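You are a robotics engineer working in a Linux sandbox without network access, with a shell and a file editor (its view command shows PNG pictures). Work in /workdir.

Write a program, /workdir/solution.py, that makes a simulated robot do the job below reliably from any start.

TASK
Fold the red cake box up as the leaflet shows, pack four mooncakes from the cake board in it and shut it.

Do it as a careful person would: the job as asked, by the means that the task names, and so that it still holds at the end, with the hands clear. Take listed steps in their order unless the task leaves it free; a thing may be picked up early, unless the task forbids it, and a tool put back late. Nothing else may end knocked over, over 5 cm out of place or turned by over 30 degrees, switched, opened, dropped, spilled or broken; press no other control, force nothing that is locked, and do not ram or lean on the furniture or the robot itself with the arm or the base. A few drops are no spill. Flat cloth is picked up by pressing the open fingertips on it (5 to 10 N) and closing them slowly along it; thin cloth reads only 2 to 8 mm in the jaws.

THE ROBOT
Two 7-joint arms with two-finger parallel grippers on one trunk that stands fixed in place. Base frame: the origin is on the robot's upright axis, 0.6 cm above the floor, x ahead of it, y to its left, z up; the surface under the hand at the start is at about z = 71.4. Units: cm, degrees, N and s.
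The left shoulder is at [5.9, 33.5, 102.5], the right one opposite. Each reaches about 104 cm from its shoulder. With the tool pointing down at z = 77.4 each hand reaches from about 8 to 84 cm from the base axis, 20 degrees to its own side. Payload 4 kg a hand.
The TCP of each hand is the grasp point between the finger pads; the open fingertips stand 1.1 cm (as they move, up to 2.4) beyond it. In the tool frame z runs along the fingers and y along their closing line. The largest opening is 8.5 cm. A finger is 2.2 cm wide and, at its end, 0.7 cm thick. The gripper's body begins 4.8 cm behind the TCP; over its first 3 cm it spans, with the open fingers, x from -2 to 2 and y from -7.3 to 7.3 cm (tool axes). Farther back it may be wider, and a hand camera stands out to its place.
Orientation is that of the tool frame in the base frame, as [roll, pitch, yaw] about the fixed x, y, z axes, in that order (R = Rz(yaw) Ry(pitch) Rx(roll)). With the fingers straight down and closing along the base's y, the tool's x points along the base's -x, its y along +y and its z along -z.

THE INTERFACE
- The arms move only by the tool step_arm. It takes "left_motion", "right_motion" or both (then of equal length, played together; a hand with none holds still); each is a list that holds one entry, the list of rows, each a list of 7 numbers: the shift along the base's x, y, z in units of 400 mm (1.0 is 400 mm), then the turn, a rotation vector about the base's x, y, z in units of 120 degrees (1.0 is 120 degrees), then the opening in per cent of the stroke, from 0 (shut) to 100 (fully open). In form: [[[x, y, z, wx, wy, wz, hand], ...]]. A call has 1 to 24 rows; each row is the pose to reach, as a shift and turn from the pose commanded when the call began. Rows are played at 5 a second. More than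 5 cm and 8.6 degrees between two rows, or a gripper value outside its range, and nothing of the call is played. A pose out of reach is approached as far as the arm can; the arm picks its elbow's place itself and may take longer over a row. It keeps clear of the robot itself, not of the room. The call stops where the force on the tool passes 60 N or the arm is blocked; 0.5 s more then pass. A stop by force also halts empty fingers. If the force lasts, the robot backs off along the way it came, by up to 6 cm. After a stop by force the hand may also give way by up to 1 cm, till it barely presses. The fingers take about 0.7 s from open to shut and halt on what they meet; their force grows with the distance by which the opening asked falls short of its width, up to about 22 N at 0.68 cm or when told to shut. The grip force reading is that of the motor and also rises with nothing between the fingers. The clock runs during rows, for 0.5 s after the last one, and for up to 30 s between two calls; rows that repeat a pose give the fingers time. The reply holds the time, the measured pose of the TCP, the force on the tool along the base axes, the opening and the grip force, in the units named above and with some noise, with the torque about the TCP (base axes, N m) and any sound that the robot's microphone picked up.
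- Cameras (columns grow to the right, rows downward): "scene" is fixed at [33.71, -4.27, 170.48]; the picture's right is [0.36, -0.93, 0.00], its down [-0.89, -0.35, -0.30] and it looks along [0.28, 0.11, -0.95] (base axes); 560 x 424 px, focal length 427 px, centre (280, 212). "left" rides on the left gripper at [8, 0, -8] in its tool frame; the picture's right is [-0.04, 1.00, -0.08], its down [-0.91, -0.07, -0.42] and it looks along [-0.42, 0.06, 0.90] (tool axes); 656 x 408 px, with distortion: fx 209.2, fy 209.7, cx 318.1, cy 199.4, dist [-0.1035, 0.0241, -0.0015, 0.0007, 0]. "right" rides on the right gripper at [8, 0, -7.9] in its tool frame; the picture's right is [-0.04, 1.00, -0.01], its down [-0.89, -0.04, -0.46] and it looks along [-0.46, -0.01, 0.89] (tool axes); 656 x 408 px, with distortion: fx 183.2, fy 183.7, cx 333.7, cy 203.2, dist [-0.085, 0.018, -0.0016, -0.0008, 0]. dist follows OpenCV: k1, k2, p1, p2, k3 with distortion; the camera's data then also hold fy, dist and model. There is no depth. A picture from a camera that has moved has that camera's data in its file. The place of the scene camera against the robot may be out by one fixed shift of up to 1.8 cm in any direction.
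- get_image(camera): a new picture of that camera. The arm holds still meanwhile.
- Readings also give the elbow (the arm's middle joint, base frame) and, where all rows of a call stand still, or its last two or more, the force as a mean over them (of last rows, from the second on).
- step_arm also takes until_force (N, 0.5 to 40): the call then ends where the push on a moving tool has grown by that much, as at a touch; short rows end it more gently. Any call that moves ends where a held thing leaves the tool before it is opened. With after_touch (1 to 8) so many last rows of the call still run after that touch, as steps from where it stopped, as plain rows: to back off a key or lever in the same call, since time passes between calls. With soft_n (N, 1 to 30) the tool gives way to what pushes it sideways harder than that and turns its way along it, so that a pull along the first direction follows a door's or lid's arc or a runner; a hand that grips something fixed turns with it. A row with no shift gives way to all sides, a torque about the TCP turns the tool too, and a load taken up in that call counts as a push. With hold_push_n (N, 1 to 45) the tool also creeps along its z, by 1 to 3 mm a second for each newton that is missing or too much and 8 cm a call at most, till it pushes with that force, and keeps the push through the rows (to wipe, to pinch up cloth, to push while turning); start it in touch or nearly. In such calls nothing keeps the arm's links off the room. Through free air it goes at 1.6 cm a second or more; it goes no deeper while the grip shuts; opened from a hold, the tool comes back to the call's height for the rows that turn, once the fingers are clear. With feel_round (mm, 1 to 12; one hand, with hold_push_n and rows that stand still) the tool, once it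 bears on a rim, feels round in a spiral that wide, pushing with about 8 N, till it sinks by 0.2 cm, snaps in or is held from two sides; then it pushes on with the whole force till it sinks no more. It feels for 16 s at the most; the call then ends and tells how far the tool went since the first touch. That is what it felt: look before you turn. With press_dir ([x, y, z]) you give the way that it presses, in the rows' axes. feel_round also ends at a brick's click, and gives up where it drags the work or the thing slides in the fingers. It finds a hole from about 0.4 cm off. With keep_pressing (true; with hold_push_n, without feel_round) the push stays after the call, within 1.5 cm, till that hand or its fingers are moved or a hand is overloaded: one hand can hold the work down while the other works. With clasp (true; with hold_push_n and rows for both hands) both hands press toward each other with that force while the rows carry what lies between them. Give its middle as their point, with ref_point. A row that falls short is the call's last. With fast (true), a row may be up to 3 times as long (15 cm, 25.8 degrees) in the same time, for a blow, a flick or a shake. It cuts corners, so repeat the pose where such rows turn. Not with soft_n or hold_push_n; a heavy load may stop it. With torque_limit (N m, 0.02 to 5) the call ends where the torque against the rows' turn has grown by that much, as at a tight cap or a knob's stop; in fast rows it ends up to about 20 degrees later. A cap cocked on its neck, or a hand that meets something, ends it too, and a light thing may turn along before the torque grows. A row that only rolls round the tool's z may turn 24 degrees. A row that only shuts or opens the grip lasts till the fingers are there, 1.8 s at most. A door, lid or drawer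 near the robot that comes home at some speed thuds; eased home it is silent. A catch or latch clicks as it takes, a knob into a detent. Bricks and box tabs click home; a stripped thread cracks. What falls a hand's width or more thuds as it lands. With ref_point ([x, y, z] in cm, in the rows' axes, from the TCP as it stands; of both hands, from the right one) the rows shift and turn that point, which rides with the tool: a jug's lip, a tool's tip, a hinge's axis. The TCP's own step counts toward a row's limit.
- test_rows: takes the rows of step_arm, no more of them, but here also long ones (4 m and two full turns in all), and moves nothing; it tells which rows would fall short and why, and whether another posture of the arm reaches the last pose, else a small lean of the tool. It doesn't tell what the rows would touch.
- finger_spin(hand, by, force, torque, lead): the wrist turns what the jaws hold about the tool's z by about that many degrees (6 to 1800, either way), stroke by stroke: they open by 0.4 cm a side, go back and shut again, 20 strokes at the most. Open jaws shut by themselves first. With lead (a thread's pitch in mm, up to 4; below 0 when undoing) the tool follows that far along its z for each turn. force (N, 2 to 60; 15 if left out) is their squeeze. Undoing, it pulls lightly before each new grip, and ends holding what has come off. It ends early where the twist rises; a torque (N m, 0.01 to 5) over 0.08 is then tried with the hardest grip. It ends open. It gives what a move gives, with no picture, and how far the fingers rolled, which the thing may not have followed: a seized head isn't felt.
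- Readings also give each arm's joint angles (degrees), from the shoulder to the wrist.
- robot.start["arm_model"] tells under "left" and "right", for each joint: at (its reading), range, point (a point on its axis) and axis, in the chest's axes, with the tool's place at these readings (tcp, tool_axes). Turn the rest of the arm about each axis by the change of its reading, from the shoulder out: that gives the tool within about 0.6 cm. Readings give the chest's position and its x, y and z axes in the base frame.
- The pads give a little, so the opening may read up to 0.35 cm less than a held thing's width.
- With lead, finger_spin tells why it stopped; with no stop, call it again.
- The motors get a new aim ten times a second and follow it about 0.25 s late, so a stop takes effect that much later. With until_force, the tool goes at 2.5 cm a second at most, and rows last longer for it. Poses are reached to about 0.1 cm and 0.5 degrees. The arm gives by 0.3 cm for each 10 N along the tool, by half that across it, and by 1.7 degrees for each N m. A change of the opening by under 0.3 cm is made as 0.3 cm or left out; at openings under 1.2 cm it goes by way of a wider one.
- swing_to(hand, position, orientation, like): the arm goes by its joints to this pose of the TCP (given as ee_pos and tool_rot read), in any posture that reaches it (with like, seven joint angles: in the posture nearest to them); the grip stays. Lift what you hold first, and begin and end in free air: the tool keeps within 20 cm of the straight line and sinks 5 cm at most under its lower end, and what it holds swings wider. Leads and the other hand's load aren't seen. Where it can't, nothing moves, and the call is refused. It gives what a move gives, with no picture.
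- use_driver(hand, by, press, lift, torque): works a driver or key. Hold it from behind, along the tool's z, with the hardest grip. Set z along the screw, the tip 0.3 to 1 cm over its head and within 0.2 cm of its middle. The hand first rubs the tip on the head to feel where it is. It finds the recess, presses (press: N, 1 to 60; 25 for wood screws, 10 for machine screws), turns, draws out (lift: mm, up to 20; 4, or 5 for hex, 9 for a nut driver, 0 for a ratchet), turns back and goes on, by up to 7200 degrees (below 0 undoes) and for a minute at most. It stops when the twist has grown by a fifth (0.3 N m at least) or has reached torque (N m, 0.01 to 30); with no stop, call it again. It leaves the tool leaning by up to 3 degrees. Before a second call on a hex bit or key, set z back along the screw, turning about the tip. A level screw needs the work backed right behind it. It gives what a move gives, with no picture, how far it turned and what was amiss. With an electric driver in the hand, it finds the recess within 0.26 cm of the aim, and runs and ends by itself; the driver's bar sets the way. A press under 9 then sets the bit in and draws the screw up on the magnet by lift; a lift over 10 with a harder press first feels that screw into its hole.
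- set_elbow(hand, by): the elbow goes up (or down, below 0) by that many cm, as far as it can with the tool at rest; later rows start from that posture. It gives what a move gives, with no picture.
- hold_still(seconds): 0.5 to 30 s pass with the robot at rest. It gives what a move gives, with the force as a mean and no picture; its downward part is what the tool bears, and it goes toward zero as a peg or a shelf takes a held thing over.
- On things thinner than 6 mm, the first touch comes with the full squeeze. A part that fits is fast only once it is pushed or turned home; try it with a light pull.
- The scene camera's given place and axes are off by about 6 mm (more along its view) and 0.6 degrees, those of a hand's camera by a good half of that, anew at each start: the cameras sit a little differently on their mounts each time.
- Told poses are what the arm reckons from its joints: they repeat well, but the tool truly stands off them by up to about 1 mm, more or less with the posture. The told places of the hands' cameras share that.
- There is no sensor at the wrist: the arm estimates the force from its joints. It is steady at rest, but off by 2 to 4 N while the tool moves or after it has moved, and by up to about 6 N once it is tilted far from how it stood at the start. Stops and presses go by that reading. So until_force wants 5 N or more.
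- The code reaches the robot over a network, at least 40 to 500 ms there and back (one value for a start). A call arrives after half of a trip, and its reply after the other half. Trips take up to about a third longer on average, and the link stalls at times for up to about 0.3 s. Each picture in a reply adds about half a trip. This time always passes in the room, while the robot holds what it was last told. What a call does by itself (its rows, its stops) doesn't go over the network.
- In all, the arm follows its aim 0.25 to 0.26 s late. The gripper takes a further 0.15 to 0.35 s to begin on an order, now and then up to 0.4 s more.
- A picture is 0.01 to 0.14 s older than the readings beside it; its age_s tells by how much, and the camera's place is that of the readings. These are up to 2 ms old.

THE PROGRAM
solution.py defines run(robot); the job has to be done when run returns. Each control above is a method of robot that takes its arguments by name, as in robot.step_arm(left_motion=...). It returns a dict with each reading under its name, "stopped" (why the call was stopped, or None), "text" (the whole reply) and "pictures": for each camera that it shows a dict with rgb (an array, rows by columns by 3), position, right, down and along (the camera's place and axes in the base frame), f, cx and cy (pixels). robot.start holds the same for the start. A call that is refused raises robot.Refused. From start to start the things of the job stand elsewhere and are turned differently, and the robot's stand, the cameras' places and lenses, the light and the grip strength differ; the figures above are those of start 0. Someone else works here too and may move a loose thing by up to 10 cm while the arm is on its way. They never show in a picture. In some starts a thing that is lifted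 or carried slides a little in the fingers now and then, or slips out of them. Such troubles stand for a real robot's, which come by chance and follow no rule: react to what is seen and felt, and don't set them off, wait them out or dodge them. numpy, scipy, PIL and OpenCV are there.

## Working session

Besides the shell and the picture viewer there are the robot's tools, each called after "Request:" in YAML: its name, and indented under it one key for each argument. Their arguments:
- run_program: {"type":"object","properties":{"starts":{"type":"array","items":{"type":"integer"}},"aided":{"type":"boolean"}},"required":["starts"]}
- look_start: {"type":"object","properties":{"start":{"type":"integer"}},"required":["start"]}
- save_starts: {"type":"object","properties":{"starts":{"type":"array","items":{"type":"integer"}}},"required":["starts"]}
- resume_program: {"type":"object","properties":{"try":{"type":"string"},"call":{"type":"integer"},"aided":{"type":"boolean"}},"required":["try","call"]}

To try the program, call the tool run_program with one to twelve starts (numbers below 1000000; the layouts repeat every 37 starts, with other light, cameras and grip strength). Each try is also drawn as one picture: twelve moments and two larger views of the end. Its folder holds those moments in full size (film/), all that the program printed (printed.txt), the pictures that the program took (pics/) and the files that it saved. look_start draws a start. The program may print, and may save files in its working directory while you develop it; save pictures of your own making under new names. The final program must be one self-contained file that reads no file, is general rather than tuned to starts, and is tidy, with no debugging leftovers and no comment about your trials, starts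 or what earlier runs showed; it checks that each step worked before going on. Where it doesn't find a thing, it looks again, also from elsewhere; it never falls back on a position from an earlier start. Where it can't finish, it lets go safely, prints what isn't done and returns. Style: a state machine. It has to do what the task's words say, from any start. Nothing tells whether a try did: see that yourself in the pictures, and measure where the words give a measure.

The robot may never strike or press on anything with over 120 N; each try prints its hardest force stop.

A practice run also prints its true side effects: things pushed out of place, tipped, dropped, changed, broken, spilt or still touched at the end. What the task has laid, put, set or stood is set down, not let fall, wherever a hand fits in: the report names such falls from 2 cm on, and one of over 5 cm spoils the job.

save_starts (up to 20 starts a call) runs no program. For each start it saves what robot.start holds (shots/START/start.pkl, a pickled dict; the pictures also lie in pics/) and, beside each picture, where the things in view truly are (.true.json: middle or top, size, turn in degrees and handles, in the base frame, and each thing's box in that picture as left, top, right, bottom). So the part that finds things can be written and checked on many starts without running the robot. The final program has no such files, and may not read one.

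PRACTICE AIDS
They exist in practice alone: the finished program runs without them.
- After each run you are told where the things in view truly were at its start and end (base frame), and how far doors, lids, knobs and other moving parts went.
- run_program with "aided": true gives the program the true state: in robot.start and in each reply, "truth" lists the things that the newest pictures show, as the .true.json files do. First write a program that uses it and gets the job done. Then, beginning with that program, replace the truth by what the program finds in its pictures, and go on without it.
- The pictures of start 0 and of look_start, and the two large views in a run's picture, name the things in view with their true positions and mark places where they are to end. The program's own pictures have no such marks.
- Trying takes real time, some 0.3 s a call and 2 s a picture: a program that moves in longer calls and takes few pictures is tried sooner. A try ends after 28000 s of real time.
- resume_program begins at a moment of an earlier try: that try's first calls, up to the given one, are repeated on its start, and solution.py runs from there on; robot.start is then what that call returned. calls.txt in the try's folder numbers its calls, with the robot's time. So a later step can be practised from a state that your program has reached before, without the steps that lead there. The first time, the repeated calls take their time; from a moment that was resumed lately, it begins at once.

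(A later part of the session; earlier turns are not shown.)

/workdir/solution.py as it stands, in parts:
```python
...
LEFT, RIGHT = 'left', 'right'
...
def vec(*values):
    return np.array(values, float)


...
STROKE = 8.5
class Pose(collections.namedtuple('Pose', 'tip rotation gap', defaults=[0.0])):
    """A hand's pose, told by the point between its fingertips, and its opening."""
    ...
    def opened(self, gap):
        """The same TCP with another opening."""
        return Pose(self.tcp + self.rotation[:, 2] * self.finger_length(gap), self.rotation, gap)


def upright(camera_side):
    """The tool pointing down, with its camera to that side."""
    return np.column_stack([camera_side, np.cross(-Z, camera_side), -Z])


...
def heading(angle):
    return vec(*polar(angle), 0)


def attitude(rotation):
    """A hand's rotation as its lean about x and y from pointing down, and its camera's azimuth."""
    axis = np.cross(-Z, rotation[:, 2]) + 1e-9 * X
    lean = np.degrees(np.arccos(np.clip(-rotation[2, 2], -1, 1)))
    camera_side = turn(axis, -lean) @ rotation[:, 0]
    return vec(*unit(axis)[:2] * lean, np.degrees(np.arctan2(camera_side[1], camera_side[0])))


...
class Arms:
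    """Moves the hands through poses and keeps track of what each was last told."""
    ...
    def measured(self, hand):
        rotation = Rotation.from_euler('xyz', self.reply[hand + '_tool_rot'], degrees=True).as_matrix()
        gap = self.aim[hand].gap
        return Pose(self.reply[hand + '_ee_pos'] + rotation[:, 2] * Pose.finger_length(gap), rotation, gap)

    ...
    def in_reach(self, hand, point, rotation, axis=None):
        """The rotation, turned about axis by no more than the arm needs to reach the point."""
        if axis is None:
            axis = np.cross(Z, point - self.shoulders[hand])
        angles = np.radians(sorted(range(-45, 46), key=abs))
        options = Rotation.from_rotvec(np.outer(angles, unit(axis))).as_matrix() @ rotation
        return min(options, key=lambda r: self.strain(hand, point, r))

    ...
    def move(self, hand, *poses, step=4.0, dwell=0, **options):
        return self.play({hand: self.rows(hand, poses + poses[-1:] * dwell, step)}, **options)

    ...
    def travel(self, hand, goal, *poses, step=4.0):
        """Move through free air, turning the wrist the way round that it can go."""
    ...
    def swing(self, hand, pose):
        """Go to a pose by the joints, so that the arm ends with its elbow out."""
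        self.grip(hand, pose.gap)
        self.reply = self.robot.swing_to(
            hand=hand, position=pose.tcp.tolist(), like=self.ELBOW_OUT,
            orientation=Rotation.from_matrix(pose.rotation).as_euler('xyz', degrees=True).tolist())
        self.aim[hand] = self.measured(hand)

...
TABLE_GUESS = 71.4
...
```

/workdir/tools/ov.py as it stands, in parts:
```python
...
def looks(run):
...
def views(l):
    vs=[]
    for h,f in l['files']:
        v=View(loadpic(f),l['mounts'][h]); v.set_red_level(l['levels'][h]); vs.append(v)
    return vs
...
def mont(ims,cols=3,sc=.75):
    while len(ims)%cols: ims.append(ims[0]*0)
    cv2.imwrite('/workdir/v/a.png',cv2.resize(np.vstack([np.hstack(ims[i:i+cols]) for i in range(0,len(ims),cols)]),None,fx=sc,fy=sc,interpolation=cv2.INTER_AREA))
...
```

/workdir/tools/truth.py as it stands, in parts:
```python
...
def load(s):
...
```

```bash
cd /workdir && python3 - <<'E'
import pickle
for l in pickle.load(open('/workdir/runs/071_start58/looks.pkl','rb')):
    if l['n'] in (445,) and 'cakes' in l:
        for q in l['cakes']: print(q)
E
ls runs/073_start52/film; for s in 52 55 58 43 51; do grep -o "gap 0.0 [0-9.]*" runs/071_start$s/printed.txt | awk '{print $3}' | sort -n | awk '{a[NR]=$1} END{print a[int(NR/2)]}'; done
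python3 - <<'E'
import cv2,glob,numpy as np
ims=[]
for s in (52,55,58):
    f=sorted(glob.glob(f'/workdir/runs/073_start{s}/film/*'))
    im=cv2.imread(f[-1]); print(f[-1],im.shape); ims.append(cv2.resize(im,(520,int(520*im.shape[0]/im.shape[1]))))
cv2.imwrite('/workdir/v/a.png',np.hstack(ims))
E
```

```text
{'name': 'mooncake', 'centre': [55.7, 9.6, 72.7], 'size': [4.8, 4.8, 2.6], 'yaw': 22.0, 'tilt': 0, 'foot_top_z': [71.3, 74.0]}
{'name': 'mooncake', 'centre': [55.8, 3.5, 73.1], 'size': [4.8, 4.8, 2.6], 'yaw': 155.0, 'tilt': 0, 'foot_top_z': [71.8, 74.4]}
{'name': 'mooncake', 'centre': [59.9, -27.9, 74.1], 'size': [4.8, 4.8, 2.6], 'yaw': -124.0, 'tilt': 0, 'foot_top_z': [72.8, 75.4]}
{'name': 'mooncake', 'centre': [49.8, -31.0, 74.1], 'size': [4.8, 4.8, 2.6], 'yaw': 31.0, 'tilt': 0, 'foot_top_z': [72.8, 75.4]}
00_0s.png
01_21s.png
02_44s.png
03_61s.png
04_78s.png
05_101s.png
06_120s.png
07_152s.png
08_180s.png
09_212s.png
10_264s.png
11_299s.png
74.8
16.9
67.8
60.0
32.7
/workdir/runs/073_start52/film/11_299s.png (400, 640, 3)
/workdir/runs/073_start55/film/11_383s.png (400, 640, 3)
/workdir/runs/073_start58/film/11_407s.png (400, 640, 3)
```

```bash
cd /workdir && cat > /tmp/a.py <<'E'
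import sys; sys.argv=['x']; exec(open('/workdir/tools/ov.py').read().split("if __name__")[0])
ims=[]
for run,ns in (('071_start58',(336,443,447)),):
    for l in looks(run):
        if l['n'] in ns and 'cakes' in l:
            v=views(l)[0]; im=v.rgb[:,:,::-1].astype(np.uint8).copy()
            ims.append(cv2.resize(im[40:300,200:460],None,fx=2,fy=2,interpolation=cv2.INTER_CUBIC))
mont(ims,3,1)
E
python3 /tmp/a.py
```

```text
(no output)
```

View /workdir/v/a.png

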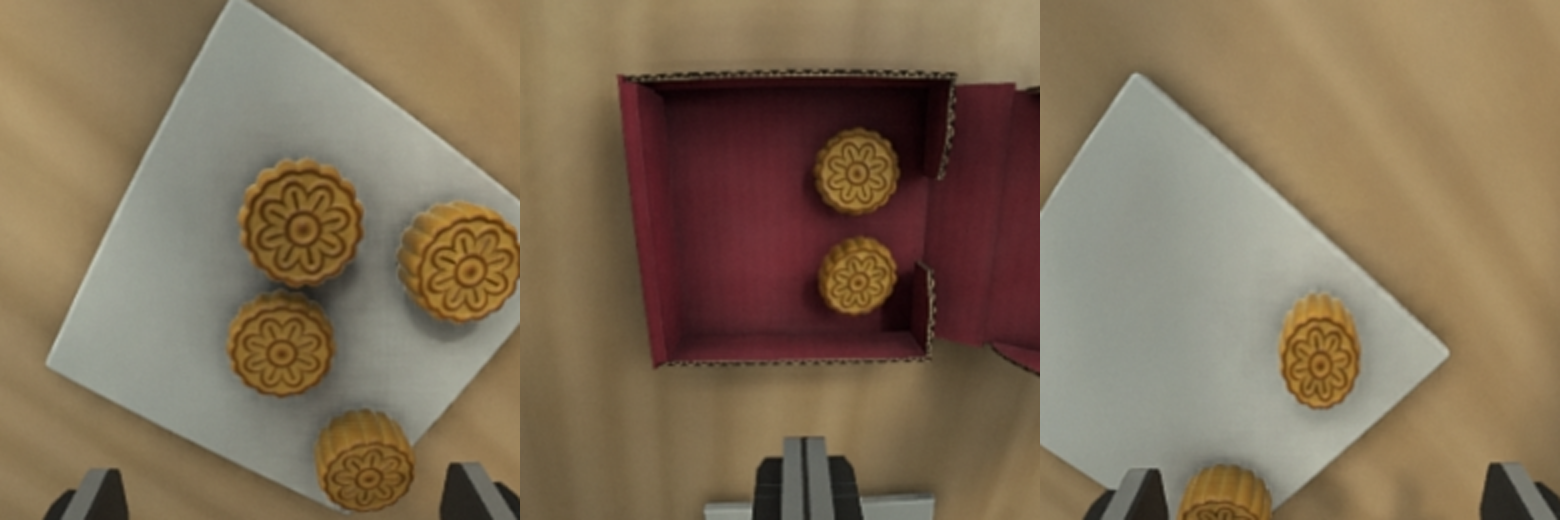

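```bash
cd /workdir && git -C /workdir status 2>/dev/null | head -2; grep -n "widest" src/p1_vision.py; python3 - <<'E'
import re,glob,numpy as np,collections
seen=set()
for d in sorted(glob.glob('runs/0[5-7]*_start*'),reverse=True):
    s=d.split('_')[1]; t=open(d+'/printed.txt').read()
    if s in seen or '=== 19' not in t: continue
    R=[(int(a),h,float(g),float(f)) for a,h,g,f in re.findall(r'\.\[(\d+)\] (\w) .*gap (\S+) (\S+)',t)]
    shut=[f for n,h,g,f in R if h=='r' and g<.03]; shl=[f for n,h,g,f in R if h=='l' and g<.03]
    if not shut: continue
    seen.add(s)
    n19=int(re.search(r'=== 19.*call (\d+)',t)[1])
    C=[(g,f) for n,h,g,f in R if n>n19 and h=='r' and 3.5<g<6]
    seq=[];on=False
    for i,(g,f) in enumerate(C):
        if f>2.2 and not on and i>4: seq.append('/'.join('%.1f'%x[1] for x in C[i-3:i+2])); on=True
        if f<.2 and g>C[i-1][0]+.4: on=False
    print(s[5:],'shut r',np.percentile(shut,[10,50,90]).round().astype(int),'l',np.percentile(shl,[10,50,90]).round().astype(int),'|',' '.join(seq[:3]),'| lost',len(re.findall('row 4 \(right hand\): the held',t.split('=== 19',1)[1])))
E
```

```text
13:        self.widest = r2[np.minimum.accumulate(np.polyval([7 * k3, 5 * k2, 3 * k1, 1], r2)) > 0.3].max()
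35:        r2 = np.minimum(x * x + y * y, self.widest)
59 shut r [68 69 70] l [66 69 69] |  | lost 0
58 shut r [65 66 69] l [59 68 69] | 0.3/1.0/1.4/2.9/2.6 0.6/1.0/1.5/2.8/2.7 | lost 3
57 shut r [44 45 62] l [59 61 62] | 0.4/0.5/1.8/4.1/4.5 0.3/0.6/1.7/3.6/3.4 0.6/0.1/1.9/7.3/7.3 | lost 0
55 shut r [11 17 17] l [16 17 17] | 0.8/1.7/2.1/3.9/3.5 1.2/1.3/2.1/3.9/4.7 1.2/1.6/2.0/2.7/2.5 | lost 2
54 shut r [40 41 44] l [42 43 44] | 0.0/0.6/0.6/2.5/2.3 0.0/1.1/0.9/4.1/3.7 0.0/0.1/1.7/3.0/2.6 | lost 0
52 shut r [66 67 78] l [70 75 76] | 0.3/0.6/1.8/4.2/4.3 0.7/1.3/1.8/5.1/4.7 0.1/0.1/2.2/3.6/3.5 | lost 1
51 shut r [31 33 33] l [22 33 33] | 0.7/0.3/1.4/3.8/3.8 1.8/2.2/1.2/2.5/2.2 0.1/0.2/1.7/2.4/2.4 | lost 2
50 shut r [51 52 56] l [41 54 54] | 0.1/0.1/0.7/3.6/2.5 0.1/0.8/0.5/3.1/3.4 0.0/1.1/1.1/2.4/3.0 | lost 2
5 shut r [33 34 35] l [34 34 35] | 0.1/1.2/2.2/3.6/3.5 0.5/1.8/1.7/2.5/1.7 1.0/1.9/1.5/2.8/3.0 | lost 5
45 shut r [62 63 63] l [62 63 64] |  | lost 0
43 shut r [45 45 61] l [58 60 61] | 0.6/2.2/1.5/2.6/2.0 0.6/1.4/1.7/3.3/3.9 0.4/0.7/1.7/3.4/3.9 | lost 1
7 shut r [24 24 26] l [24 26 27] | 0.2/0.1/1.4/2.9/2.2 0.2/0.0/1.6/4.1/3.6 1.7/2.2/2.2/3.8/3.3 | lost 1
4 shut r [36 37 41] l [40 41 41] | 0.0/0.0/0.1/2.3/2.3 0.1/0.0/1.6/3.3/3.0 0.1/0.4/2.1/4.2/4.1 | lost 0
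35 shut r [41 43 44] l [43 43 44] | 0.0/0.8/2.1/3.3/3.7 0.0/0.4/1.7/2.4/3.2 0.3/1.0/1.0/2.4/2.5 | lost 2
3 shut r [69 70 73] l [72 72 72] | 0.2/0.8/1.9/8.4/8.3 0.0/0.8/0.9/2.9/3.0 0.0/0.0/0.0/2.8/2.8 | lost 0
29 shut r [70 74 83] l [74 76 77] | 0.0/0.1/0.9/3.5/2.7 0.2/1.2/1.7/4.1/4.0 | lost 1
25 shut r [20 21 24] l [24 24 24] | 0.0/0.1/1.4/2.8/3.4 0.0/0.7/1.9/2.7/2.6 0.0/1.1/1.7/2.6/2.9 | lost 0
2 shut r [22 26 26] l [25 26 26] | 0.5/1.3/1.8/2.3/1.6 0.4/0.8/1.5/4.9/4.5 0.0/0.7/1.3/2.6/2.4 | lost 0
10 shut r [35 36 51] l [36 50 50] | 0.0/0.0/2.0/3.8/4.0 0.1/1.5/1.4/3.1/2.4 | lost 0
0 shut r [13 18 18] l [14 18 18] | 0.7/1.0/1.6/3.4/3.5 0.9/2.0/1.9/4.1/4.1 0.9/1.6/1.5/3.6/3.9 | lost 1
32 shut r [70 74 74] l [74 74 74] | 1.1/1.3/1.6/2.5/2.4 1.6/1.9/2.2/3.2/2.8 1.8/1.8/1.6/2.4/2.1 | lost 0
9 shut r [55 55 63] l [62 62 63] | 1.5/1.3/1.5/2.5/2.6 1.1/1.4/2.2/2.5/2.7 0.1/1.0/0.5/2.4/2.2 | lost 0
36 shut r [34 35 36] l [36 37 37] | 0.0/0.7/0.9/3.2/2.9 1.4/1.3/2.2/2.7/2.7 1.1/1.5/1.2/2.6/2.1 | lost 4
31 shut r [17 19 20] l [18 19 20] | 0.4/1.0/2.0/2.6/2.6 1.1/1.4/1.3/2.6/3.4 0.8/1.7/1.4/2.8/2.9 | lost 3
28 shut r [64 64 66] l [64 64 65] | 0.2/2.2/1.3/3.3/3.2 1.4/1.1/1.9/2.8/1.8 0.9/0.3/1.1/2.8/2.4 | lost 0
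16 shut r [41 42 42] l [41 42 42] | 0.1/0.5/0.1/3.3/3.0 0.8/0.1/2.0/3.1/3.1 0.1/1.1/1.9/2.4/2.2 | lost 0
1 shut r [33 34 38] l [36 38 38] | 0.0/0.2/0.9/2.4/1.5 0.1/0.4/1.3/2.8/3.0 0.0/1.4/0.4/7.4/6.5 | lost 0
8 shut r [34 36 37] l [36 37 37] | 0.1/0.0/1.6/2.8/3.6 0.0/1.1/0.1/3.7/3.6 0.0/0.8/2.0/4.4/4.2 | lost 1<stdin>:16: SyntaxWarning: invalid escape sequence '\('
```

```bash
cd /workdir && for s in 52 55; do echo "# $s"; grep -v '^ *$' runs/073_start$s/printed.txt | grep -B2 -A1 '!\|^4.48>4.49\|^4.58>4.6[0-4]' | cut -c1-60 | paste - - | head -14; done; echo "# 58"; grep -v '^ *$' runs/073_start58/printed.txt | tail -26 | cut -c1-60 | paste - -
```

```text
# 52
4.58>4.73/7.6(2.1) 4.73/8.2 4.73/7.9	4.60>4.73/5.6(2.2) 4.73/5.9 4.73/5.6
4.62>4.60/0.1(2.7 !4) 4.60/0.0 4.60/0.2	4.64>4.60/0.1(2.1) 4.60/0.1 4.60/0.1
--	4.86>4.84/0.5(2.0) 4.84/0.2 4.84/0.0
cake [54.5, -16.5, 75.1] 4.8	4.52>4.73/13.1(2.4 !4) 4.63/12.7 4.63/12.4
4.54>4.52/0.2(2.4 !4) 4.52/0.1 4.52/0.0	cake [60.1, -19.4, 75.1] 4.8
--	4.54>4.68/9.5(2.1) 4.68/10.0 4.68/9.1
4.56>4.68/8.9(2.0) 4.68/9.0 4.68/9.0	4.58>4.63/10.8(2.2) 4.63/10.9 4.63/11.2
4.60>4.73/6.4(2.2) 4.73/6.3 4.73/6.3	4.62>4.63/0.1(2.4 !4) 4.63/0.1 4.63/0.6
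4.64>4.63/0.4(2.2) 4.63/0.1 4.63/0.1	
# 55
4.62>4.67/3.0(2.7) 4.67/2.4 4.67/3.1	4.64>4.72/1.7(2.2) 4.72/1.3 4.72/1.4
4.66>4.96/0.0(2.4 !4) 4.67/0.4 4.67/0.5	4.68>4.67/0.3(2.5) 4.67/0.0 4.67/0.7
--	4.46>4.60/4.4(2.5) 4.60/3.9 4.60/4.5
4.48>4.67/3.3(2.3) 4.67/3.0 4.67/3.0	4.50>4.28/14.1(3.3 !4) 4.56/0.5 4.56/0.2
cake [51.8, -24.7, 74.4] 4.9	4.58>4.64/2.0(2.2) 4.64/1.7 4.64/2.0
4.55>4.64/1.3(2.1) 4.64/1.6 4.64/1.9	4.52>4.64/1.4(2.5) 4.64/2.2 4.64/1.9
4.49>4.60/2.1(2.0) 4.60/2.2 4.60/1.7	4.46>4.67/3.0(2.9 !4) 4.56/3.5 4.56/3.4
4.43>4.56/2.7(2.4) 4.60/2.7 4.60/3.0	
# 58
4.86>4.88/0.0(2.2) 4.88/0.1 4.88/0.1	cake [59.9, -28.0, 74.1] 4.8
4.32>4.28/4.9(2.2) 4.28/4.9 4.28/4.6	4.34>4.41/2.2(2.2) 4.41/2.2 4.41/2.8
4.36>4.45/0.1(2.4 !4) 4.45/0.0 4.45/0.0	cake [57.5, -21.7, 74.1] 4.8
4.48>4.41/4.2(2.2) 4.41/4.1 4.41/4.4	4.45>4.35/4.4(2.2) 4.35/4.5 4.35/4.3
4.42>4.48/2.4(2.1) 4.48/2.5 4.48/2.4	4.39>4.45/2.3(2.2) 4.45/3.1 4.45/4.0
4.36>4.31/4.6(2.5) 4.35/4.4 4.35/4.7	4.33>4.35/4.0(2.2) 4.35/3.0 4.35/4.4
4.30>4.31/4.5(2.4) 4.31/4.3 4.31/4.6	4.27>4.20/4.6(2.5) 4.20/4.7 4.20/4.8
4.24>4.20/4.8(2.2) 4.20/4.5 4.20/4.8	4.21>4.24/3.2(2.0) 4.24/3.3 4.24/3.8
4.18>4.24/4.1(2.3) 4.24/4.2 4.24/4.0	4.15>4.16/5.1(2.2) 4.16/4.8 4.16/4.9
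4.12>4.12/4.9(2.2) 4.12/4.5 4.12/4.8	4.09>4.16/3.5(2.5) 4.16/4.2 4.16/3.9
4.06>4.12/4.7(2.4) 4.12/5.1 4.12/4.7	4.03>4.08/5.1(2.0) 4.08/5.0 4.08/5.9
4.00>4.08/4.9(2.4) 4.08/5.3 4.08/5.2	3.97>4.05/5.4(2.5) 4.05/5.1 4.05/5.4
3.94>4.01/5.8(2.4) 4.01/5.6 4.01/5.8	3.91>3.91/0.0(2.7 !4) 3.91/0.3 3.91/0.1
```

```bash
cd /workdir && cat > /tmp/exp3.py <<'E'

def run(robot):
    import pickle
    arms = Arms(robot); LOG = []
    arms.swing(LEFT, Pose(vec(48, 36, TABLE_GUESS + 32), upright(-X)))
    arms.swing(RIGHT, Pose(vec(55, -20, TABLE_GUESS + 32), upright(-X)))
    t = robot.get_image(camera='right')['truth']
    if isinstance(t, dict): t = t.get('things', t)
    cakes = [q for q in t if q['name'] == 'mooncake']
    r = robot.test_rows(right_motion=[[[0, 0, 0, 0, 0, 0, 50]]]); quick = 'right_finger_gap' in r and 'time_s' in r
    print(quick, list(r)[:8])
    dz = [0.05]
    def rd(r): return r['time_s'], r['right_finger_gap'], r['right_grip_force'], bool(r.get('stopped'))
    def call(gap, moving):
        dz[0] *= -1 if moving else 1
        arms.reply = r = robot.step_arm(right_motion=[[[0, 0, dz[0] / 40 * moving * 3, 0, 0, 0, gap / STROKE * 100]]])
        return rd(r)
    def poll():
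        return rd(robot.test_rows(right_motion=[[[0, 0, 0, 0, 0, 0, 50]]]) if quick else robot.hold_still(seconds=0.5))
    for n, q in enumerate(cakes):
        foot = vec(*q['centre'][:2], q['foot_top_z'][0]); D = q['size'][0]
        def pose(az, up=0, gap=D + 1.2):
            rot = arms.in_reach(RIGHT, foot + 9 * Z, upright(heading(az)))
            return Pose(foot + (1.2 + up) * Z + 0.5 * rot[:, 2], rot, D).opened(gap)
        arms.travel(RIGHT, pose(45, 9), pose(45), step=2)
        moving = n % 2; dented = False
        for sweep in range(2):
            top = 0
            for gap in np.arange(D - 0.05, D - 0.75, -0.04):
                call(gap + 0.6, 0); t0 = arms.reply['time_s']
                R = [call(gap, moving)]
                while R[-1][0] < t0 + 2.2 and len(R) < 14: R.append(poll())
                LOG.append((n, moving, D, gap, t0, R, attitude(pose(45).rotation)))
                f = np.mean([x[2] for x in R[-2:]]); top = max(top, f)
                if top > 1.2 and f < 0.35: dented = True
                if dented or f > 4.5: break
            if dented: break
        call(D + 1.2, 0); arms.aim[RIGHT] = arms.aim[RIGHT].opened(D + 1.2); arms.aim[RIGHT] = arms.measured(RIGHT)
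        arms.move(RIGHT, pose(45, 9), step=2)
    pickle.dump(LOG, open('log.pkl', 'wb'))
    print(' ' * 3000)
E
cat src/p[0-7]_*.py /tmp/exp3.py > solution.py
```

```text
(no output)
```

Request:
run_program:
  starts: [58,5,55,52]
  aided: true

```text
start 58: the program ran to its end; ended at 227 s after 169 calls; force stops 0; side effects: mooncake broken; mooncake broken; mooncake broken; mooncake broken; picture: runs/074_start58/film.png
truly, at the start (base frame, cm): red cake box middle [53.5, 0.3, 71.7], turned -69.0 degrees; mooncake middle [49.8, -31.0, 74.1], turned 31.0 degrees; red cake box inside top [53.7, 0.4, 71.8], turned -69.0 degrees; mooncake middle [47.7, -20.6, 74.1], turned 11.0 degrees; mooncake middle [59.9, -28.0, 74.1], turned -124.0 degrees; mooncake middle [57.5, -21.7, 74.1], turned -175.0 degrees; red cake box front wall middle [43.9, -3.4, 71.7], turned to -0.0 degrees (shut 90.0, open 0.0); red cake box left front ear middle [40.2, 5.7, 71.7], turned to -0.0 degrees (shut 90.0, open 0.0); red cake box left side middle [50.0, 9.5, 71.7], turned to 0.0 degrees (shut 90.0, open 0.0); red cake box wall top middle [41.5, -4.3, 71.7], turned to -0.0 degrees (shut 90.0, open 0.0); red cake box inner wall middle [39.3, -5.2, 71.7], turned to 0.0 degrees (shut 90.0, open 0.0); red cake box right front ear middle [47.2, -12.6, 71.7], turned to -0.0 degrees (shut 90.0, open 0.0); red cake box right side middle [57.0, -8.8, 71.7], turned to 0.0 degrees (shut 90.0, open 0.0); red cake box left back ear middle [59.6, 13.1, 71.7], turned to 0.0 degrees (shut 90.0, open 0.0); red cake box back wall middle [63.1, 4.0, 71.7], turned to -0.0 degrees (shut 90.0, open 0.0); red cake box right back ear middle [66.6, -5.1, 71.7], turned to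 0.0 degrees (shut 90.0, open 0.0)
truly, at the end (base frame, cm): red cake box middle [53.5, 0.3, 71.7], turned -69.0 degrees; mooncake middle [49.9, -31.0, 74.1], turned 32.0 degrees; red cake box inside top [53.7, 0.4, 71.8], turned -69.0 degrees; mooncake middle [47.8, -20.5, 74.1], turned 11.0 degrees; mooncake middle [60.0, -27.9, 74.1], turned -123.0 degrees; mooncake middle [57.6, -21.7, 74.1], turned -174.0 degrees; cake board middle [54.2, -24.4, 72.1], turned -88.0 degrees; red cake box right side middle [57.0, -8.8, 71.7], turned to 0.0 degrees (shut 90.0, open 0.0); red cake box right front ear middle [47.2, -12.6, 71.7], turned to -0.0 degrees (shut 90.0, open 0.0); red cake box right back ear middle [66.6, -5.1, 71.7], turned to 0.0 degrees (shut 90.0, open 0.0); red cake box front wall middle [43.9, -3.4, 71.7], turned to -0.0 degrees (shut 90.0, open 0.0); red cake box wall top middle [41.5, -4.3, 71.7], turned to -0.0 degrees (shut 90.0, open 0.0); red cake box inner wall middle [39.3, -5.2, 71.7], turned to 0.0 degrees (shut 90.0, open 0.0); red cake box back wall middle [63.1, 4.0, 71.7], turned to -0.0 degrees (shut 90.0, open 0.0); red cake box right lid wing middle [75.7, -0.6, 71.7], turned to 0.0 degrees (shut 90.0, open 0.0); red cake box left side middle [50.0, 9.5, 71.7], turned to 0.0 degrees (shut 90.0, open 0.0)
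truly, parts that move: red cake box front wall turns from 90 (shut) to 0 (open) degrees: -0 at the start, -0 to -0 on the way, -0 at the end; red cake box left front ear turns from 90 (shut) to 0 (open) degrees: -0 at the start, -0 to -0 on the way, -0 at the end; red cake box left side turns from 90 (shut) to 0 (open) degrees: 0 at the start, 0 to 0 on the way, 0 at the end; red cake box wall top turns from 90 (shut) to 0 (open) degrees: -0 at the start, -0 to -0 on the way, -0 at the end; red cake box inner wall turns from 90 (shut) to 0 (open) degrees: 0 at the start, 0 to 0 on the way, 0 at the end; red cake box right front ear turns from 90 (shut) to 0 (open) degrees: -0 at the start, -0 to -0 on the way, -0 at the end; red cake box right side turns from 90 (shut) to 0 (open) degrees: 0 at the start, 0 to 0 on the way, 0 at the end; red cake box left back ear turns from 90 (shut) to 0 (open) degrees: 0 at the start, 0 to 0 on the way, 0 at the end

start 5: the program crashed; ended at 88 s after 70 calls; force stops 0; side effects: mooncake is still touched; picture: runs/074_start5/film.png
truly, at the start (base frame, cm): red cake box middle [62.0, 16.6, 72.6], turned 2.0 degrees; mooncake middle [84.2, -11.4, 74.9], turned -139.0 degrees; red cake box inside top [62.0, 16.8, 72.7], turned 2.0 degrees; mooncake middle [69.5, -12.0, 74.9], turned -147.0 degrees; mooncake middle [72.9, -6.4, 74.9], turned -3.0 degrees; mooncake middle [79.1, -16.6, 74.9], turned 152.0 degrees; red cake box left back ear middle [51.8, 26.5, 72.6], turned to 0.0 degrees (shut 90.0, open 0.0); red cake box left side middle [52.2, 16.2, 72.6], turned to 0.0 degrees (shut 90.0, open 0.0); red cake box left lid wing middle [52.4, 36.7, 72.6], turned to 0.0 degrees (shut 90.0, open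 0.0); red cake box back wall middle [61.6, 26.9, 72.6], turned to -0.0 degrees (shut 90.0, open 0.0); red cake box lid middle [61.2, 36.7, 72.6], turned to 0.0 degrees (shut 90.0, open 0.0); red cake box left front ear middle [52.6, 5.7, 72.6], turned to -0.0 degrees (shut 90.0, open 0.0); red cake box right back ear middle [71.4, 27.2, 72.6], turned to 0.0 degrees (shut 90.0, open 0.0); red cake box front wall middle [62.4, 6.3, 72.6], turned to -0.0 degrees (shut 90.0, open 0.0); red cake box lid flap middle [60.9, 46.0, 72.6], turned to 0.0 degrees (shut 90.0, open 0.0); red cake box right lid wing middle [70.0, 37.3, 72.6], turned to 0.0 degrees (shut 90.0, open 0.0)
truly, at the end (base frame, cm): red cake box middle [62.0, 16.6, 72.6], turned 2.0 degrees; mooncake middle [72.2, -7.0, 74.9], turned 1.0 degrees; red cake box inside top [62.0, 16.8, 72.7], turned 2.0 degrees; mooncake middle [69.6, -11.9, 74.9], turned -146.0 degrees; mooncake middle [79.1, -16.6, 74.9], turned 152.0 degrees; mooncake middle [84.2, -11.3, 74.9], turned -139.0 degrees; cake board middle [76.8, -12.9, 73.0], turned -32.0 degrees; red cake box inner wall middle [62.5, 1.3, 72.6], turned to 0.0 degrees (shut 90.0, open 0.0); red cake box right front ear middle [72.2, 6.4, 72.6], turned to -0.0 degrees (shut 90.0, open 0.0); red cake box wall top middle [62.4, 3.8, 72.6], turned to -0.0 degrees (shut 90.0, open 0.0); red cake box front wall middle [62.4, 6.3, 72.6], turned to -0.0 degrees (shut 90.0, open 0.0); red cake box left front ear middle [52.6, 5.7, 72.6], turned to -0.0 degrees (shut 90.0, open 0.0); red cake box right side middle [71.8, 17.0, 72.6], turned to 0.0 degrees (shut 90.0, open 0.0); red cake box left side middle [52.2, 16.2, 72.6], turned to 0.0 degrees (shut 90.0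, open 0.0); red cake box left lid wing middle [52.4, 36.7, 72.6], turned to 0.0 degrees (shut 90.0, open 0.0); red cake box right back ear middle [71.4, 27.2, 72.6], turned to 0.0 degrees (shut 90.0, open 0.0)
truly, parts that move: red cake box left back ear turns from 90 (shut) to 0 (open) degrees: 0 at the start, 0 to 0 on the way, 0 at the end; red cake box left side turns from 90 (shut) to 0 (open) degrees: 0 at the start, 0 to 0 on the way, 0 at the end; red cake box left lid wing turns from 90 (shut) to 0 (open) degrees: 0 at the start, 0 to 0 on the way, 0 at the end; red cake box back wall turns from 90 (shut) to 0 (open) degrees: -0 at the start, -0 to -0 on the way, -0 at the end; red cake box lid turns from 90 (shut) to 0 (open) degrees: 0 at the start, 0 to 0 on the way, 0 at the end; red cake box left front ear turns from 90 (shut) to 0 (open) degrees: -0 at the start, -0 to -0 on the way, -0 at the end; red cake box right back ear turns from 90 (shut) to 0 (open) degrees: 0 at the start, 0 to 0 on the way, 0 at the end; red cake box front wall turns from 90 (shut) to 0 (open) degrees: -0 at the start, -0 to -0 on the way, -0 at the end
False ['stopped', 'text', 'every row is in reach', 'truth', 'pictures']
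Traceback (most recent call last):
  File "solution.py", line 1473, in run
    arms.travel(RIGHT, pose(45, 9), pose(45), step=2)
    ~~~~~~~~~~~^^^^^^^^^^^^^^^^^^^^^^^^^^^^^^^^^^^^^^
  File "solution.py", line 726, in travel
    require(np.linalg.norm(self.give(hand)) <= 0.35, f'something is in the way of the {hand} hand')
    ~~~~~~~^^^^^^^^^^^^^^^^^^^^^^^^^^^^^^^^^^^^^^^^^^^^^^^^^^^^^^^^^^^^^^^^^^^^^^^^^^^^^^^^^^^^^^^^
  File "solution.py", line 35, in require
    raise Setback(complaint)
<run_path>.Setback: something is in the way of the right hand

start 55: the program ran to its end; ended at 370 s after 243 calls; force stops 0; side effects: none; picture: runs/074_start55/film.png
truly, at the start (base frame, cm): red cake box middle [55.1, 5.8, 72.1], turned -116.0 degrees; mooncake middle [64.8, -29.5, 74.4], turned -26.0 degrees; red cake box inside top [55.2, 5.8, 72.3], turned -116.0 degrees; mooncake middle [53.8, -31.3, 74.4], turned 52.0 degrees; mooncake middle [61.1, -22.9, 74.4], turned 24.0 degrees; mooncake middle [51.8, -24.7, 74.4], turned 12.0 degrees; red cake box front wall middle [45.8, 10.5, 72.1], turned to -0.0 degrees (shut 90.0, open 0.0); red cake box left side middle [59.5, 14.6, 72.1], turned to 0.0 degrees (shut 90.0, open 0.0); red cake box wall top middle [43.6, 11.6, 72.1], turned to -0.0 degrees (shut 90.0, open 0.0); red cake box left front ear middle [50.0, 19.3, 72.1], turned to -0.0 degrees (shut 90.0, open 0.0); red cake box inner wall middle [41.4, 12.7, 72.1], turned to 0.0 degrees (shut 90.0, open 0.0); red cake box right side middle [50.7, -2.9, 72.1], turned to 0.0 degrees (shut 90.0, open 0.0); red cake box back wall middle [64.3, 1.2, 72.1], turned to -0.0 degrees (shut 90.0, open 0.0); red cake box right front ear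 middle [41.3, 1.8, 72.1], turned to -0.0 degrees (shut 90.0, open 0.0); red cake box left back ear middle [68.6, 10.0, 72.1], turned to 0.0 degrees (shut 90.0, open 0.0); red cake box right back ear middle [59.9, -7.5, 72.1], turned to 0.0 degrees (shut 90.0, open 0.0)
truly, at the end (base frame, cm): red cake box middle [55.1, 5.8, 72.1], turned -116.0 degrees; mooncake middle [64.9, -29.5, 74.4], turned -27.0 degrees; red cake box inside top [55.2, 5.8, 72.3], turned -116.0 degrees; mooncake middle [53.8, -31.3, 74.4], turned 54.0 degrees; mooncake middle [61.1, -22.9, 74.4], turned 24.0 degrees; mooncake middle [51.9, -24.6, 74.4], turned 11.0 degrees; cake board middle [58.1, -27.1, 72.6], turned 9.0 degrees; red cake box right back ear middle [59.9, -7.5, 72.1], turned to 0.0 degrees (shut 90.0, open 0.0); red cake box right side middle [50.7, -2.9, 72.1], turned to 0.0 degrees (shut 90.0, open 0.0); red cake box right lid wing middle [69.4, -11.2, 72.1], turned to 0.0 degrees (shut 90.0, open 0.0); red cake box right front ear middle [41.3, 1.8, 72.1], turned to -0.0 degrees (shut 90.0, open 0.0); red cake box back wall middle [64.3, 1.2, 72.1], turned to -0.0 degrees (shut 90.0, open 0.0); red cake box lid middle [73.1, -3.1, 72.1], turned to 0.0 degrees (shut 90.0, open 0.0); red cake box lid flap middle [81.5, -7.3, 72.1], turned to 0.0 degrees (shut 90.0, open 0.0); red cake box left front ear middle [50.0, 19.3, 72.1], turned to -0.0 degrees (shut 90.0, open 0.0); red cake box front wall middle [45.8, 10.5, 72.1], turned to -0.0 degrees (shut 90.0, open 0.0)
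truly, parts that move: red cake box front wall turns from 90 (shut) to 0 (open) degrees: -0 at the start, -0 to -0 on the way, -0 at the end; red cake box left side turns from 90 (shut) to 0 (open) degrees: 0 at the start, 0 to 0 on the way, 0 at the end; red cake box wall top turns from 90 (shut) to 0 (open) degrees: -0 at the start, -0 to -0 on the way, -0 at the end; red cake box left front ear turns from 90 (shut) to 0 (open) degrees: -0 at the start, -0 to -0 on the way, -0 at the end; red cake box inner wall turns from 90 (shut) to 0 (open) degrees: 0 at the start, 0 to 0 on the way, 0 at the end; red cake box right side turns from 90 (shut) to 0 (open) degrees: 0 at the start, 0 to 0 on the way, 0 at the end; red cake box back wall turns from 90 (shut) to 0 (open) degrees: -0 at the start, -0 to -0 on the way, -0 at the end; red cake box right front ear turns from 90 (shut) to 0 (open) degrees: -0 at the start, -0 to -0 on the way, -0 at the end

start 52: the program ran to its end; ended at 128 s after 102 calls; force stops 0; side effects: none; picture: runs/074_start52/film.png
truly, at the start (base frame, cm): red cake box middle [53.7, 18.7, 72.9], turned -61.0 degrees; mooncake middle [58.8, -10.7, 75.1], turned 23.0 degrees; red cake box inside top [53.8, 18.7, 73.0], turned -61.0 degrees; mooncake middle [54.5, -16.5, 75.1], turned -153.0 degrees; mooncake middle [60.1, -19.4, 75.1], turned 116.0 degrees; mooncake middle [67.5, -9.9, 75.1], turned -42.0 degrees; red cake box front wall middle [44.7, 13.6, 72.9], turned to -0.0 degrees (shut 90.0, open 0.0); red cake box left side middle [48.9, 27.2, 72.9], turned to 0.0 degrees (shut 90.0, open 0.0); cake board middle [61.0, -14.1, 73.3], turned -120.0 degrees; red cake box wall top middle [42.5, 12.4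, 72.9], turned to 0.0 degrees (shut 90.0, open 0.0); red cake box right side middle [58.5, 10.1, 72.9], turned to 0.0 degrees (shut 90.0, open 0.0); red cake box left front ear middle [39.7, 22.1, 72.9], turned to -0.0 degrees (shut 90.0, open 0.0); red cake box back wall middle [62.7, 23.7, 72.9], turned to -0.0 degrees (shut 90.0, open 0.0); red cake box inner wall middle [40.4, 11.2, 72.9], turned to 0.0 degrees (shut 90.0, open 0.0); red cake box right front ear middle [49.3, 5.0, 72.9], turned to -0.0 degrees (shut 90.0, open 0.0); red cake box left back ear middle [57.9, 32.2, 72.9], turned to 0.0 degrees (shut 90.0, open 0.0)
truly, at the end (base frame, cm): red cake box middle [53.7, 18.7, 72.9], turned -61.0 degrees; mooncake middle [58.8, -10.7, 75.1], turned 23.0 degrees; red cake box inside top [53.8, 18.7, 73.0], turned -61.0 degrees; mooncake middle [54.2, -16.5, 75.1], turned -154.0 degrees; mooncake middle [60.2, -19.2, 75.1], turned 115.0 degrees; mooncake middle [67.5, -9.9, 75.1], turned -42.0 degrees; cake board middle [60.9, -14.1, 73.3], turned -120.0 degrees; red cake box right side middle [58.5, 10.1, 72.9], turned to 0.0 degrees (shut 90.0, open 0.0); red cake box right front ear middle [49.3, 5.0, 72.9], turned to -0.0 degrees (shut 90.0, open 0.0); red cake box right back ear middle [67.4, 15.1, 72.9], turned to 0.0 degrees (shut 90.0, open 0.0); red cake box left side middle [48.9, 27.2, 72.9], turned to 0.0 degrees (shut 90.0, open 0.0); red cake box right lid wing middle [75.8, 20.9, 72.9], turned to 0.0 degrees (shut 90.0, open 0.0); red cake box left back ear middle [57.9, 32.2, 72.9], turned to 0.0 degrees (shut 90.0, open 0.0); red cake box front wall middle [44.7, 13.6, 72.9], turned to -0.0 degrees (shut 90.0, open 0.0); red cake box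 wall top middle [42.5, 12.4, 72.9], turned to 0.0 degrees (shut 90.0, open 0.0); red cake box back wall middle [62.7, 23.7, 72.9], turned to -0.0 degrees (shut 90.0, open 0.0)
truly, parts that move: red cake box front wall turns from 90 (shut) to 0 (open) degrees: -0 at the start, -0 to -0 on the way, -0 at the end; red cake box left side turns from 90 (shut) to 0 (open) degrees: 0 at the start, 0 to 0 on the way, 0 at the end; red cake box wall top turns from 90 (shut) to 0 (open) degrees: 0 at the start, 0 to 0 on the way, 0 at the end; red cake box right side turns from 90 (shut) to 0 (open) degrees: 0 at the start, 0 to 0 on the way, 0 at the end; red cake box left front ear turns from 90 (shut) to 0 (open) degrees: -0 at the start, -0 to -0 on the way, -0 at the end; red cake box back wall turns from 90 (shut) to 0 (open) degrees: -0 at the start, -0 to -0 on the way, -0 at the end; red cake box inner wall turns from 90 (shut) to 0 (open) degrees: 0 at the start, 0 to 0 on the way, 0 at the end; red cake box right front ear turns from 90 (shut) to 0 (open) degrees: -0 at the start, -0 to -0 on the way, -0 at the end
```

```bash
cd /workdir && cat > tools/polls.py <<'E'
import pickle,glob,sys,numpy as np
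for d in sorted(glob.glob(f'/workdir/runs/{sys.argv[1]}_*/log.pkl')):
    L=pickle.load(open(d,'rb')); print('##',d.split('/')[-2])
    for n in range(4):
        S=[l for l in L if l[0]==n]
        if not S: continue
        out=[]
        for _,mv,D,gap,t0,R,att in S:
            g=[x[1] for x in R]; f=[x[2] for x in R]; st=any(x[3] for x in R)
            if max(f)<.7 and not st and np.ptp(g)<.06: continue
            if np.ptp(g)>.06 or st: out.append('%.2f:{'%gap+' '.join('%.1fs %.2f/%.1f%s'%(x[0]-t0,x[1],x[2],'!'*x[3]) for x in R)+'}')
            else: out.append('%02.0f%+.0f/%.1f'%(gap%1*100,(g[-1]-gap)*100,np.mean(f)))
        print(' ',n,'mv' if mv else 'pure',np.round(att),' '.join(out)[:int(sys.argv[2]) if len(sys.argv)>2 else 700])
E
python3 tools/polls.py 074 600
```

```text
## 074_start52
  0 pure [ 0.  0. 45.] 75+6/2.9 71+10/1.9 67+9/4.1 63+10/5.5 75+6/1.1 71+5/3.7 67+1/10.5
  1 mv [ 0.  0. 45.] 75+6/0.8 71+5/2.8 67+6/5.2 71+5/3.3 67+6/4.2 63+10/6.6
  2 pure [ 0.  0. 45.] 75+6/1.3 71+5/4.2 67-4/10.8 75+6/0.9 71+5/3.4 67+6/5.2
  3 mv [ 0.  0. 45.] 75+6/0.9 71+5/3.2 67+6/4.9 75+6/1.2 71+5/3.5 67+1/10.1
## 074_start55
  0 pure [ 0.  0. 45.] 85+7/0.6 77+3/0.9 73+7/0.7 65+7/1.2 61+11/1.7 57+10/2.8 53+14/2.1 49+15/3.1 45+19/3.5 41+19/4.5 37+19/5.6 77+3/0.6 73+7/0.5 69+7/0.8 65+7/1.6 61+11/1.9 57+7/3.0 53+14/2.5 49+11/4.7
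  1 mv [ 0.  0. 45.] 77+3/0.3 73+3/0.9 69+7/0.9 4.65:{1.5s 4.36/13.5 2.8s 4.60/0.1} 53+3/0.8 49+3/0.8 45+7/1.1 41+7/1.8 37+15/1.9 33+11/2.8 29+15/3.6 25+15/3.2 21+15/4.8
  2 pure [ 0.  0. 45.] 77+3/1.2 73+3/1.4 4.69:{2.2s 4.84/0.1!}
  3 mv [ 0.  0. 45.] 77-1/0.5 69+3/0.8 4.61:{1.5s 4.28/13.1 2.8s 4.60/0.2} 53+3/0.6 49+3/1.1 45+7/1.4 41+7/1.9 37+11/1.9 33+7/2.5 29+15/2.6 25+15/4.3 4.21:{1.6s 4.32/7.6 2.9s 4.40/4.5}
## 074_start58
  0 pure [ 0.  0. 45.] 75+2/0.9 67+0/1.0 63-15/2.8 59+1/0.9 4.55:{1.7s 4.60/0.0! 2.8s 4.60/0.0}
  1 mv [ 0.  0. 45.] 71+0/0.8 67+4/0.6 63+1/0.7 59-14/2.5 55+1/0.9 4.51:{1.7s 4.52/0.1! 2.8s 4.52/0.1}
  2 pure [ 0.  0. 45.] 75-4/0.6 67-3/0.9 63+1/0.7 59+8/1.0 55+5/1.1 51-16/4.2 47+1/1.9 43-2/3.3 39+6/2.5 35+6/3.4 31+4/4.5 27+4/4.5 23+5/4.3 19-3/5.5 43+5/1.3 39-15/2.4 35+0/0.9 4.31:{1.9s 4.31/0.0! 3.0s 4.31/0.1}
  3 mv [ 0.  0. 45.] 75+2/0.8 71+6/0.7 67-3/0.6 63+4/1.5 59+1/1.1 4.55:{1.3s 3.72/7.5 2.4s 4.67/0.2}
```

```bash
cd /workdir && python3 - <<'E'
s=open('/tmp/exp3.py').read()
a=s.index("        arms.travel(RIGHT, pose(45, 9), pose(45), step=2)"); b=s.index("    pickle.dump")
s=s[:a]+'''        arms.travel(RIGHT, pose(45, 9))
        for up in (1.3, 0.8, 0, -0.5)[::1 if n % 2 else -1]:
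            arms.move(RIGHT, pose(45, up), step=2); out = []
            for gap in (D - 0.35, D - 0.5, D - 0.65):
                call(D + 0.6, 0); f0 = vec(*arms.reply['right_ee_pos'])
                R = [call(gap, 0), poll()]
                out.append('%.2f: %s dz%.2f' % (gap, ' '.join('%.2f/%.1f%s' % (x[1], x[2], '!' * x[3]) for x in R), (arms.reply['right_ee_pos'] - f0)[2]))
                if R[-1][2] > 6: break
            if n < 2: robot.get_image(camera='right')
            print(n, up, ' | '.join(out))
            call(D + 1.2, 0); arms.aim[RIGHT] = arms.aim[RIGHT].opened(D + 1.2)
        arms.move(RIGHT, pose(45, 9), step=2)
'''+s[b:]
open('/tmp/exp4.py','w').write(s)
E
cat src/p[0-7]_*.py /tmp/exp4.py > solution.py
```

```text
(no output)
```

Request:
run_program:
  starts: [58,52]
  aided: true

```text
start 58: the program ran to its end; ended at 248 s after 198 calls; force stops 0; side effects: mooncake broken; mooncake broken; picture: runs/075_start58/film.png
truly, at the start (base frame, cm): red cake box middle [53.5, 0.3, 71.7], turned -69.0 degrees; mooncake middle [49.8, -31.0, 74.1], turned 31.0 degrees; red cake box inside top [53.7, 0.4, 71.8], turned -69.0 degrees; mooncake middle [47.7, -20.6, 74.1], turned 11.0 degrees; mooncake middle [59.9, -28.0, 74.1], turned -124.0 degrees; mooncake middle [57.5, -21.7, 74.1], turned -175.0 degrees; red cake box front wall middle [43.9, -3.4, 71.7], turned to -0.0 degrees (shut 90.0, open 0.0); red cake box left front ear middle [40.2, 5.7, 71.7], turned to -0.0 degrees (shut 90.0, open 0.0); red cake box left side middle [50.0, 9.5, 71.7], turned to 0.0 degrees (shut 90.0, open 0.0); red cake box wall top middle [41.5, -4.3, 71.7], turned to -0.0 degrees (shut 90.0, open 0.0); red cake box inner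 wall middle [39.3, -5.2, 71.7], turned to 0.0 degrees (shut 90.0, open 0.0); red cake box right front ear middle [47.2, -12.6, 71.7], turned to -0.0 degrees (shut 90.0, open 0.0); red cake box right side middle [57.0, -8.8, 71.7], turned to 0.0 degrees (shut 90.0, open 0.0); red cake box left back ear middle [59.6, 13.1, 71.7], turned to 0.0 degrees (shut 90.0, open 0.0); red cake box back wall middle [63.1, 4.0, 71.7], turned to -0.0 degrees (shut 90.0, open 0.0); red cake box right back ear middle [66.6, -5.1, 71.7], turned to 0.0 degrees (shut 90.0, open 0.0)
truly, at the end (base frame, cm): red cake box middle [53.5, 0.3, 71.7], turned -69.0 degrees; mooncake middle [49.8, -31.1, 74.1], turned 33.0 degrees; red cake box inside top [53.7, 0.4, 71.8], turned -69.0 degrees; mooncake middle [47.8, -20.6, 74.1], turned 12.0 degrees; mooncake middle [60.0, -28.0, 74.1], turned -123.0 degrees; mooncake middle [57.5, -21.8, 74.1], turned -175.0 degrees; cake board middle [54.2, -24.4, 72.1], turned -88.0 degrees; red cake box right side middle [57.0, -8.8, 71.7], turned to 0.0 degrees (shut 90.0, open 0.0); red cake box right front ear middle [47.2, -12.6, 71.7], turned to -0.0 degrees (shut 90.0, open 0.0); red cake box right back ear middle [66.6, -5.1, 71.7], turned to 0.0 degrees (shut 90.0, open 0.0); red cake box front wall middle [43.9, -3.4, 71.7], turned to -0.0 degrees (shut 90.0, open 0.0); red cake box wall top middle [41.5, -4.3, 71.7], turned to -0.0 degrees (shut 90.0, open 0.0); red cake box inner wall middle [39.3, -5.2, 71.7], turned to 0.0 degrees (shut 90.0, open 0.0); red cake box back wall middle [63.1, 4.0, 71.7], turned to -0.0 degrees (shut 90.0, open 0.0); red cake box right lid wing middle [75.7, -0.6, 71.7], turned to 0.0 degrees (shut 90.0, open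 0.0); red cake box left side middle [50.0, 9.5, 71.7], turned to 0.0 degrees (shut 90.0, open 0.0)
truly, parts that move: red cake box front wall turns from 90 (shut) to 0 (open) degrees: -0 at the start, -0 to -0 on the way, -0 at the end; red cake box left front ear turns from 90 (shut) to 0 (open) degrees: -0 at the start, -0 to -0 on the way, -0 at the end; red cake box left side turns from 90 (shut) to 0 (open) degrees: 0 at the start, 0 to 0 on the way, 0 at the end; red cake box wall top turns from 90 (shut) to 0 (open) degrees: -0 at the start, -0 to -0 on the way, -0 at the end; red cake box inner wall turns from 90 (shut) to 0 (open) degrees: 0 at the start, 0 to 0 on the way, 0 at the end; red cake box right front ear turns from 90 (shut) to 0 (open) degrees: -0 at the start, -0 to -0 on the way, -0 at the end; red cake box right side turns from 90 (shut) to 0 (open) degrees: 0 at the start, 0 to 0 on the way, 0 at the end; red cake box left back ear turns from 90 (shut) to 0 (open) degrees: 0 at the start, 0 to 0 on the way, 0 at the end

start 52: the program ran to its end; ended at 159 s after 141 calls; force stops 0; side effects: mooncake broken; mooncake broken; picture: runs/075_start52/film.png
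truly, at the start (base frame, cm): red cake box middle [53.7, 18.7, 72.9], turned -61.0 degrees; mooncake middle [58.8, -10.7, 75.1], turned 23.0 degrees; red cake box inside top [53.8, 18.7, 73.0], turned -61.0 degrees; mooncake middle [54.5, -16.5, 75.1], turned -153.0 degrees; mooncake middle [60.1, -19.4, 75.1], turned 116.0 degrees; mooncake middle [67.5, -9.9, 75.1], turned -42.0 degrees; red cake box front wall middle [44.7, 13.6, 72.9], turned to -0.0 degrees (shut 90.0, open 0.0); red cake box left side middle [48.9, 27.2, 72.9], turned to 0.0 degrees (shut 90.0, open 0.0); cake board middle [61.0, -14.1, 73.3], turned -120.0 degrees; red cake box wall top middle [42.5, 12.4, 72.9], turned to 0.0 degrees (shut 90.0, open 0.0); red cake box right side middle [58.5, 10.1, 72.9], turned to 0.0 degrees (shut 90.0, open 0.0); red cake box left front ear middle [39.7, 22.1, 72.9], turned to -0.0 degrees (shut 90.0, open 0.0); red cake box back wall middle [62.7, 23.7, 72.9], turned to -0.0 degrees (shut 90.0, open 0.0); red cake box inner wall middle [40.4, 11.2, 72.9], turned to 0.0 degrees (shut 90.0, open 0.0); red cake box right front ear middle [49.3, 5.0, 72.9], turned to -0.0 degrees (shut 90.0, open 0.0); red cake box left back ear middle [57.9, 32.2, 72.9], turned to 0.0 degrees (shut 90.0, open 0.0)
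truly, at the end (base frame, cm): red cake box middle [53.7, 18.7, 72.9], turned -61.0 degrees; mooncake middle [58.8, -10.7, 75.1], turned 23.0 degrees; red cake box inside top [53.8, 18.7, 73.0], turned -61.0 degrees; mooncake middle [54.2, -16.5, 75.1], turned -153.0 degrees; mooncake middle [60.3, -19.2, 75.1], turned 116.0 degrees; mooncake middle [67.6, -9.9, 75.1], turned -42.0 degrees; cake board middle [61.0, -14.1, 73.3], turned -120.0 degrees; red cake box right side middle [58.5, 10.1, 72.9], turned to 0.0 degrees (shut 90.0, open 0.0); red cake box right front ear middle [49.3, 5.0, 72.9], turned to -0.0 degrees (shut 90.0, open 0.0); red cake box right back ear middle [67.4, 15.1, 72.9], turned to 0.0 degrees (shut 90.0, open 0.0); red cake box left side middle [48.9, 27.2, 72.9], turned to 0.0 degrees (shut 90.0, open 0.0); red cake box right lid wing middle [75.8, 20.9, 72.9], turned to 0.0 degrees (shut 90.0, open 0.0); red cake box left back ear middle [57.9, 32.2, 72.9], turned to 0.0 degrees (shut 90.0, open 0.0); red cake box front wall middle [44.7, 13.6, 72.9], turned to -0.0 degrees (shut 90.0, open 0.0); red cake box wall top middle [42.5, 12.4, 72.9], turned to 0.0 degrees (shut 90.0, open 0.0); red cake box back wall middle [62.7, 23.7, 72.9], turned to -0.0 degrees (shut 90.0, open 0.0)
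truly, parts that move: red cake box front wall turns from 90 (shut) to 0 (open) degrees: -0 at the start, -0 to -0 on the way, -0 at the end; red cake box left side turns from 90 (shut) to 0 (open) degrees: 0 at the start, 0 to 0 on the way, 0 at the end; red cake box wall top turns from 90 (shut) to 0 (open) degrees: 0 at the start, 0 to 0 on the way, 0 at the end; red cake box right side turns from 90 (shut) to 0 (open) degrees: 0 at the start, 0 to 0 on the way, 0 at the end; red cake box left front ear turns from 90 (shut) to 0 (open) degrees: -0 at the start, -0 to -0 on the way, -0 at the end; red cake box back wall turns from 90 (shut) to 0 (open) degrees: -0 at the start, -0 to -0 on the way, -0 at the end; red cake box inner wall turns from 90 (shut) to 0 (open) degrees: 0 at the start, 0 to 0 on the way, 0 at the end; red cake box right front ear turns from 90 (shut) to 0 (open) degrees: -0 at the start, -0 to -0 on the way, -0 at the end
```

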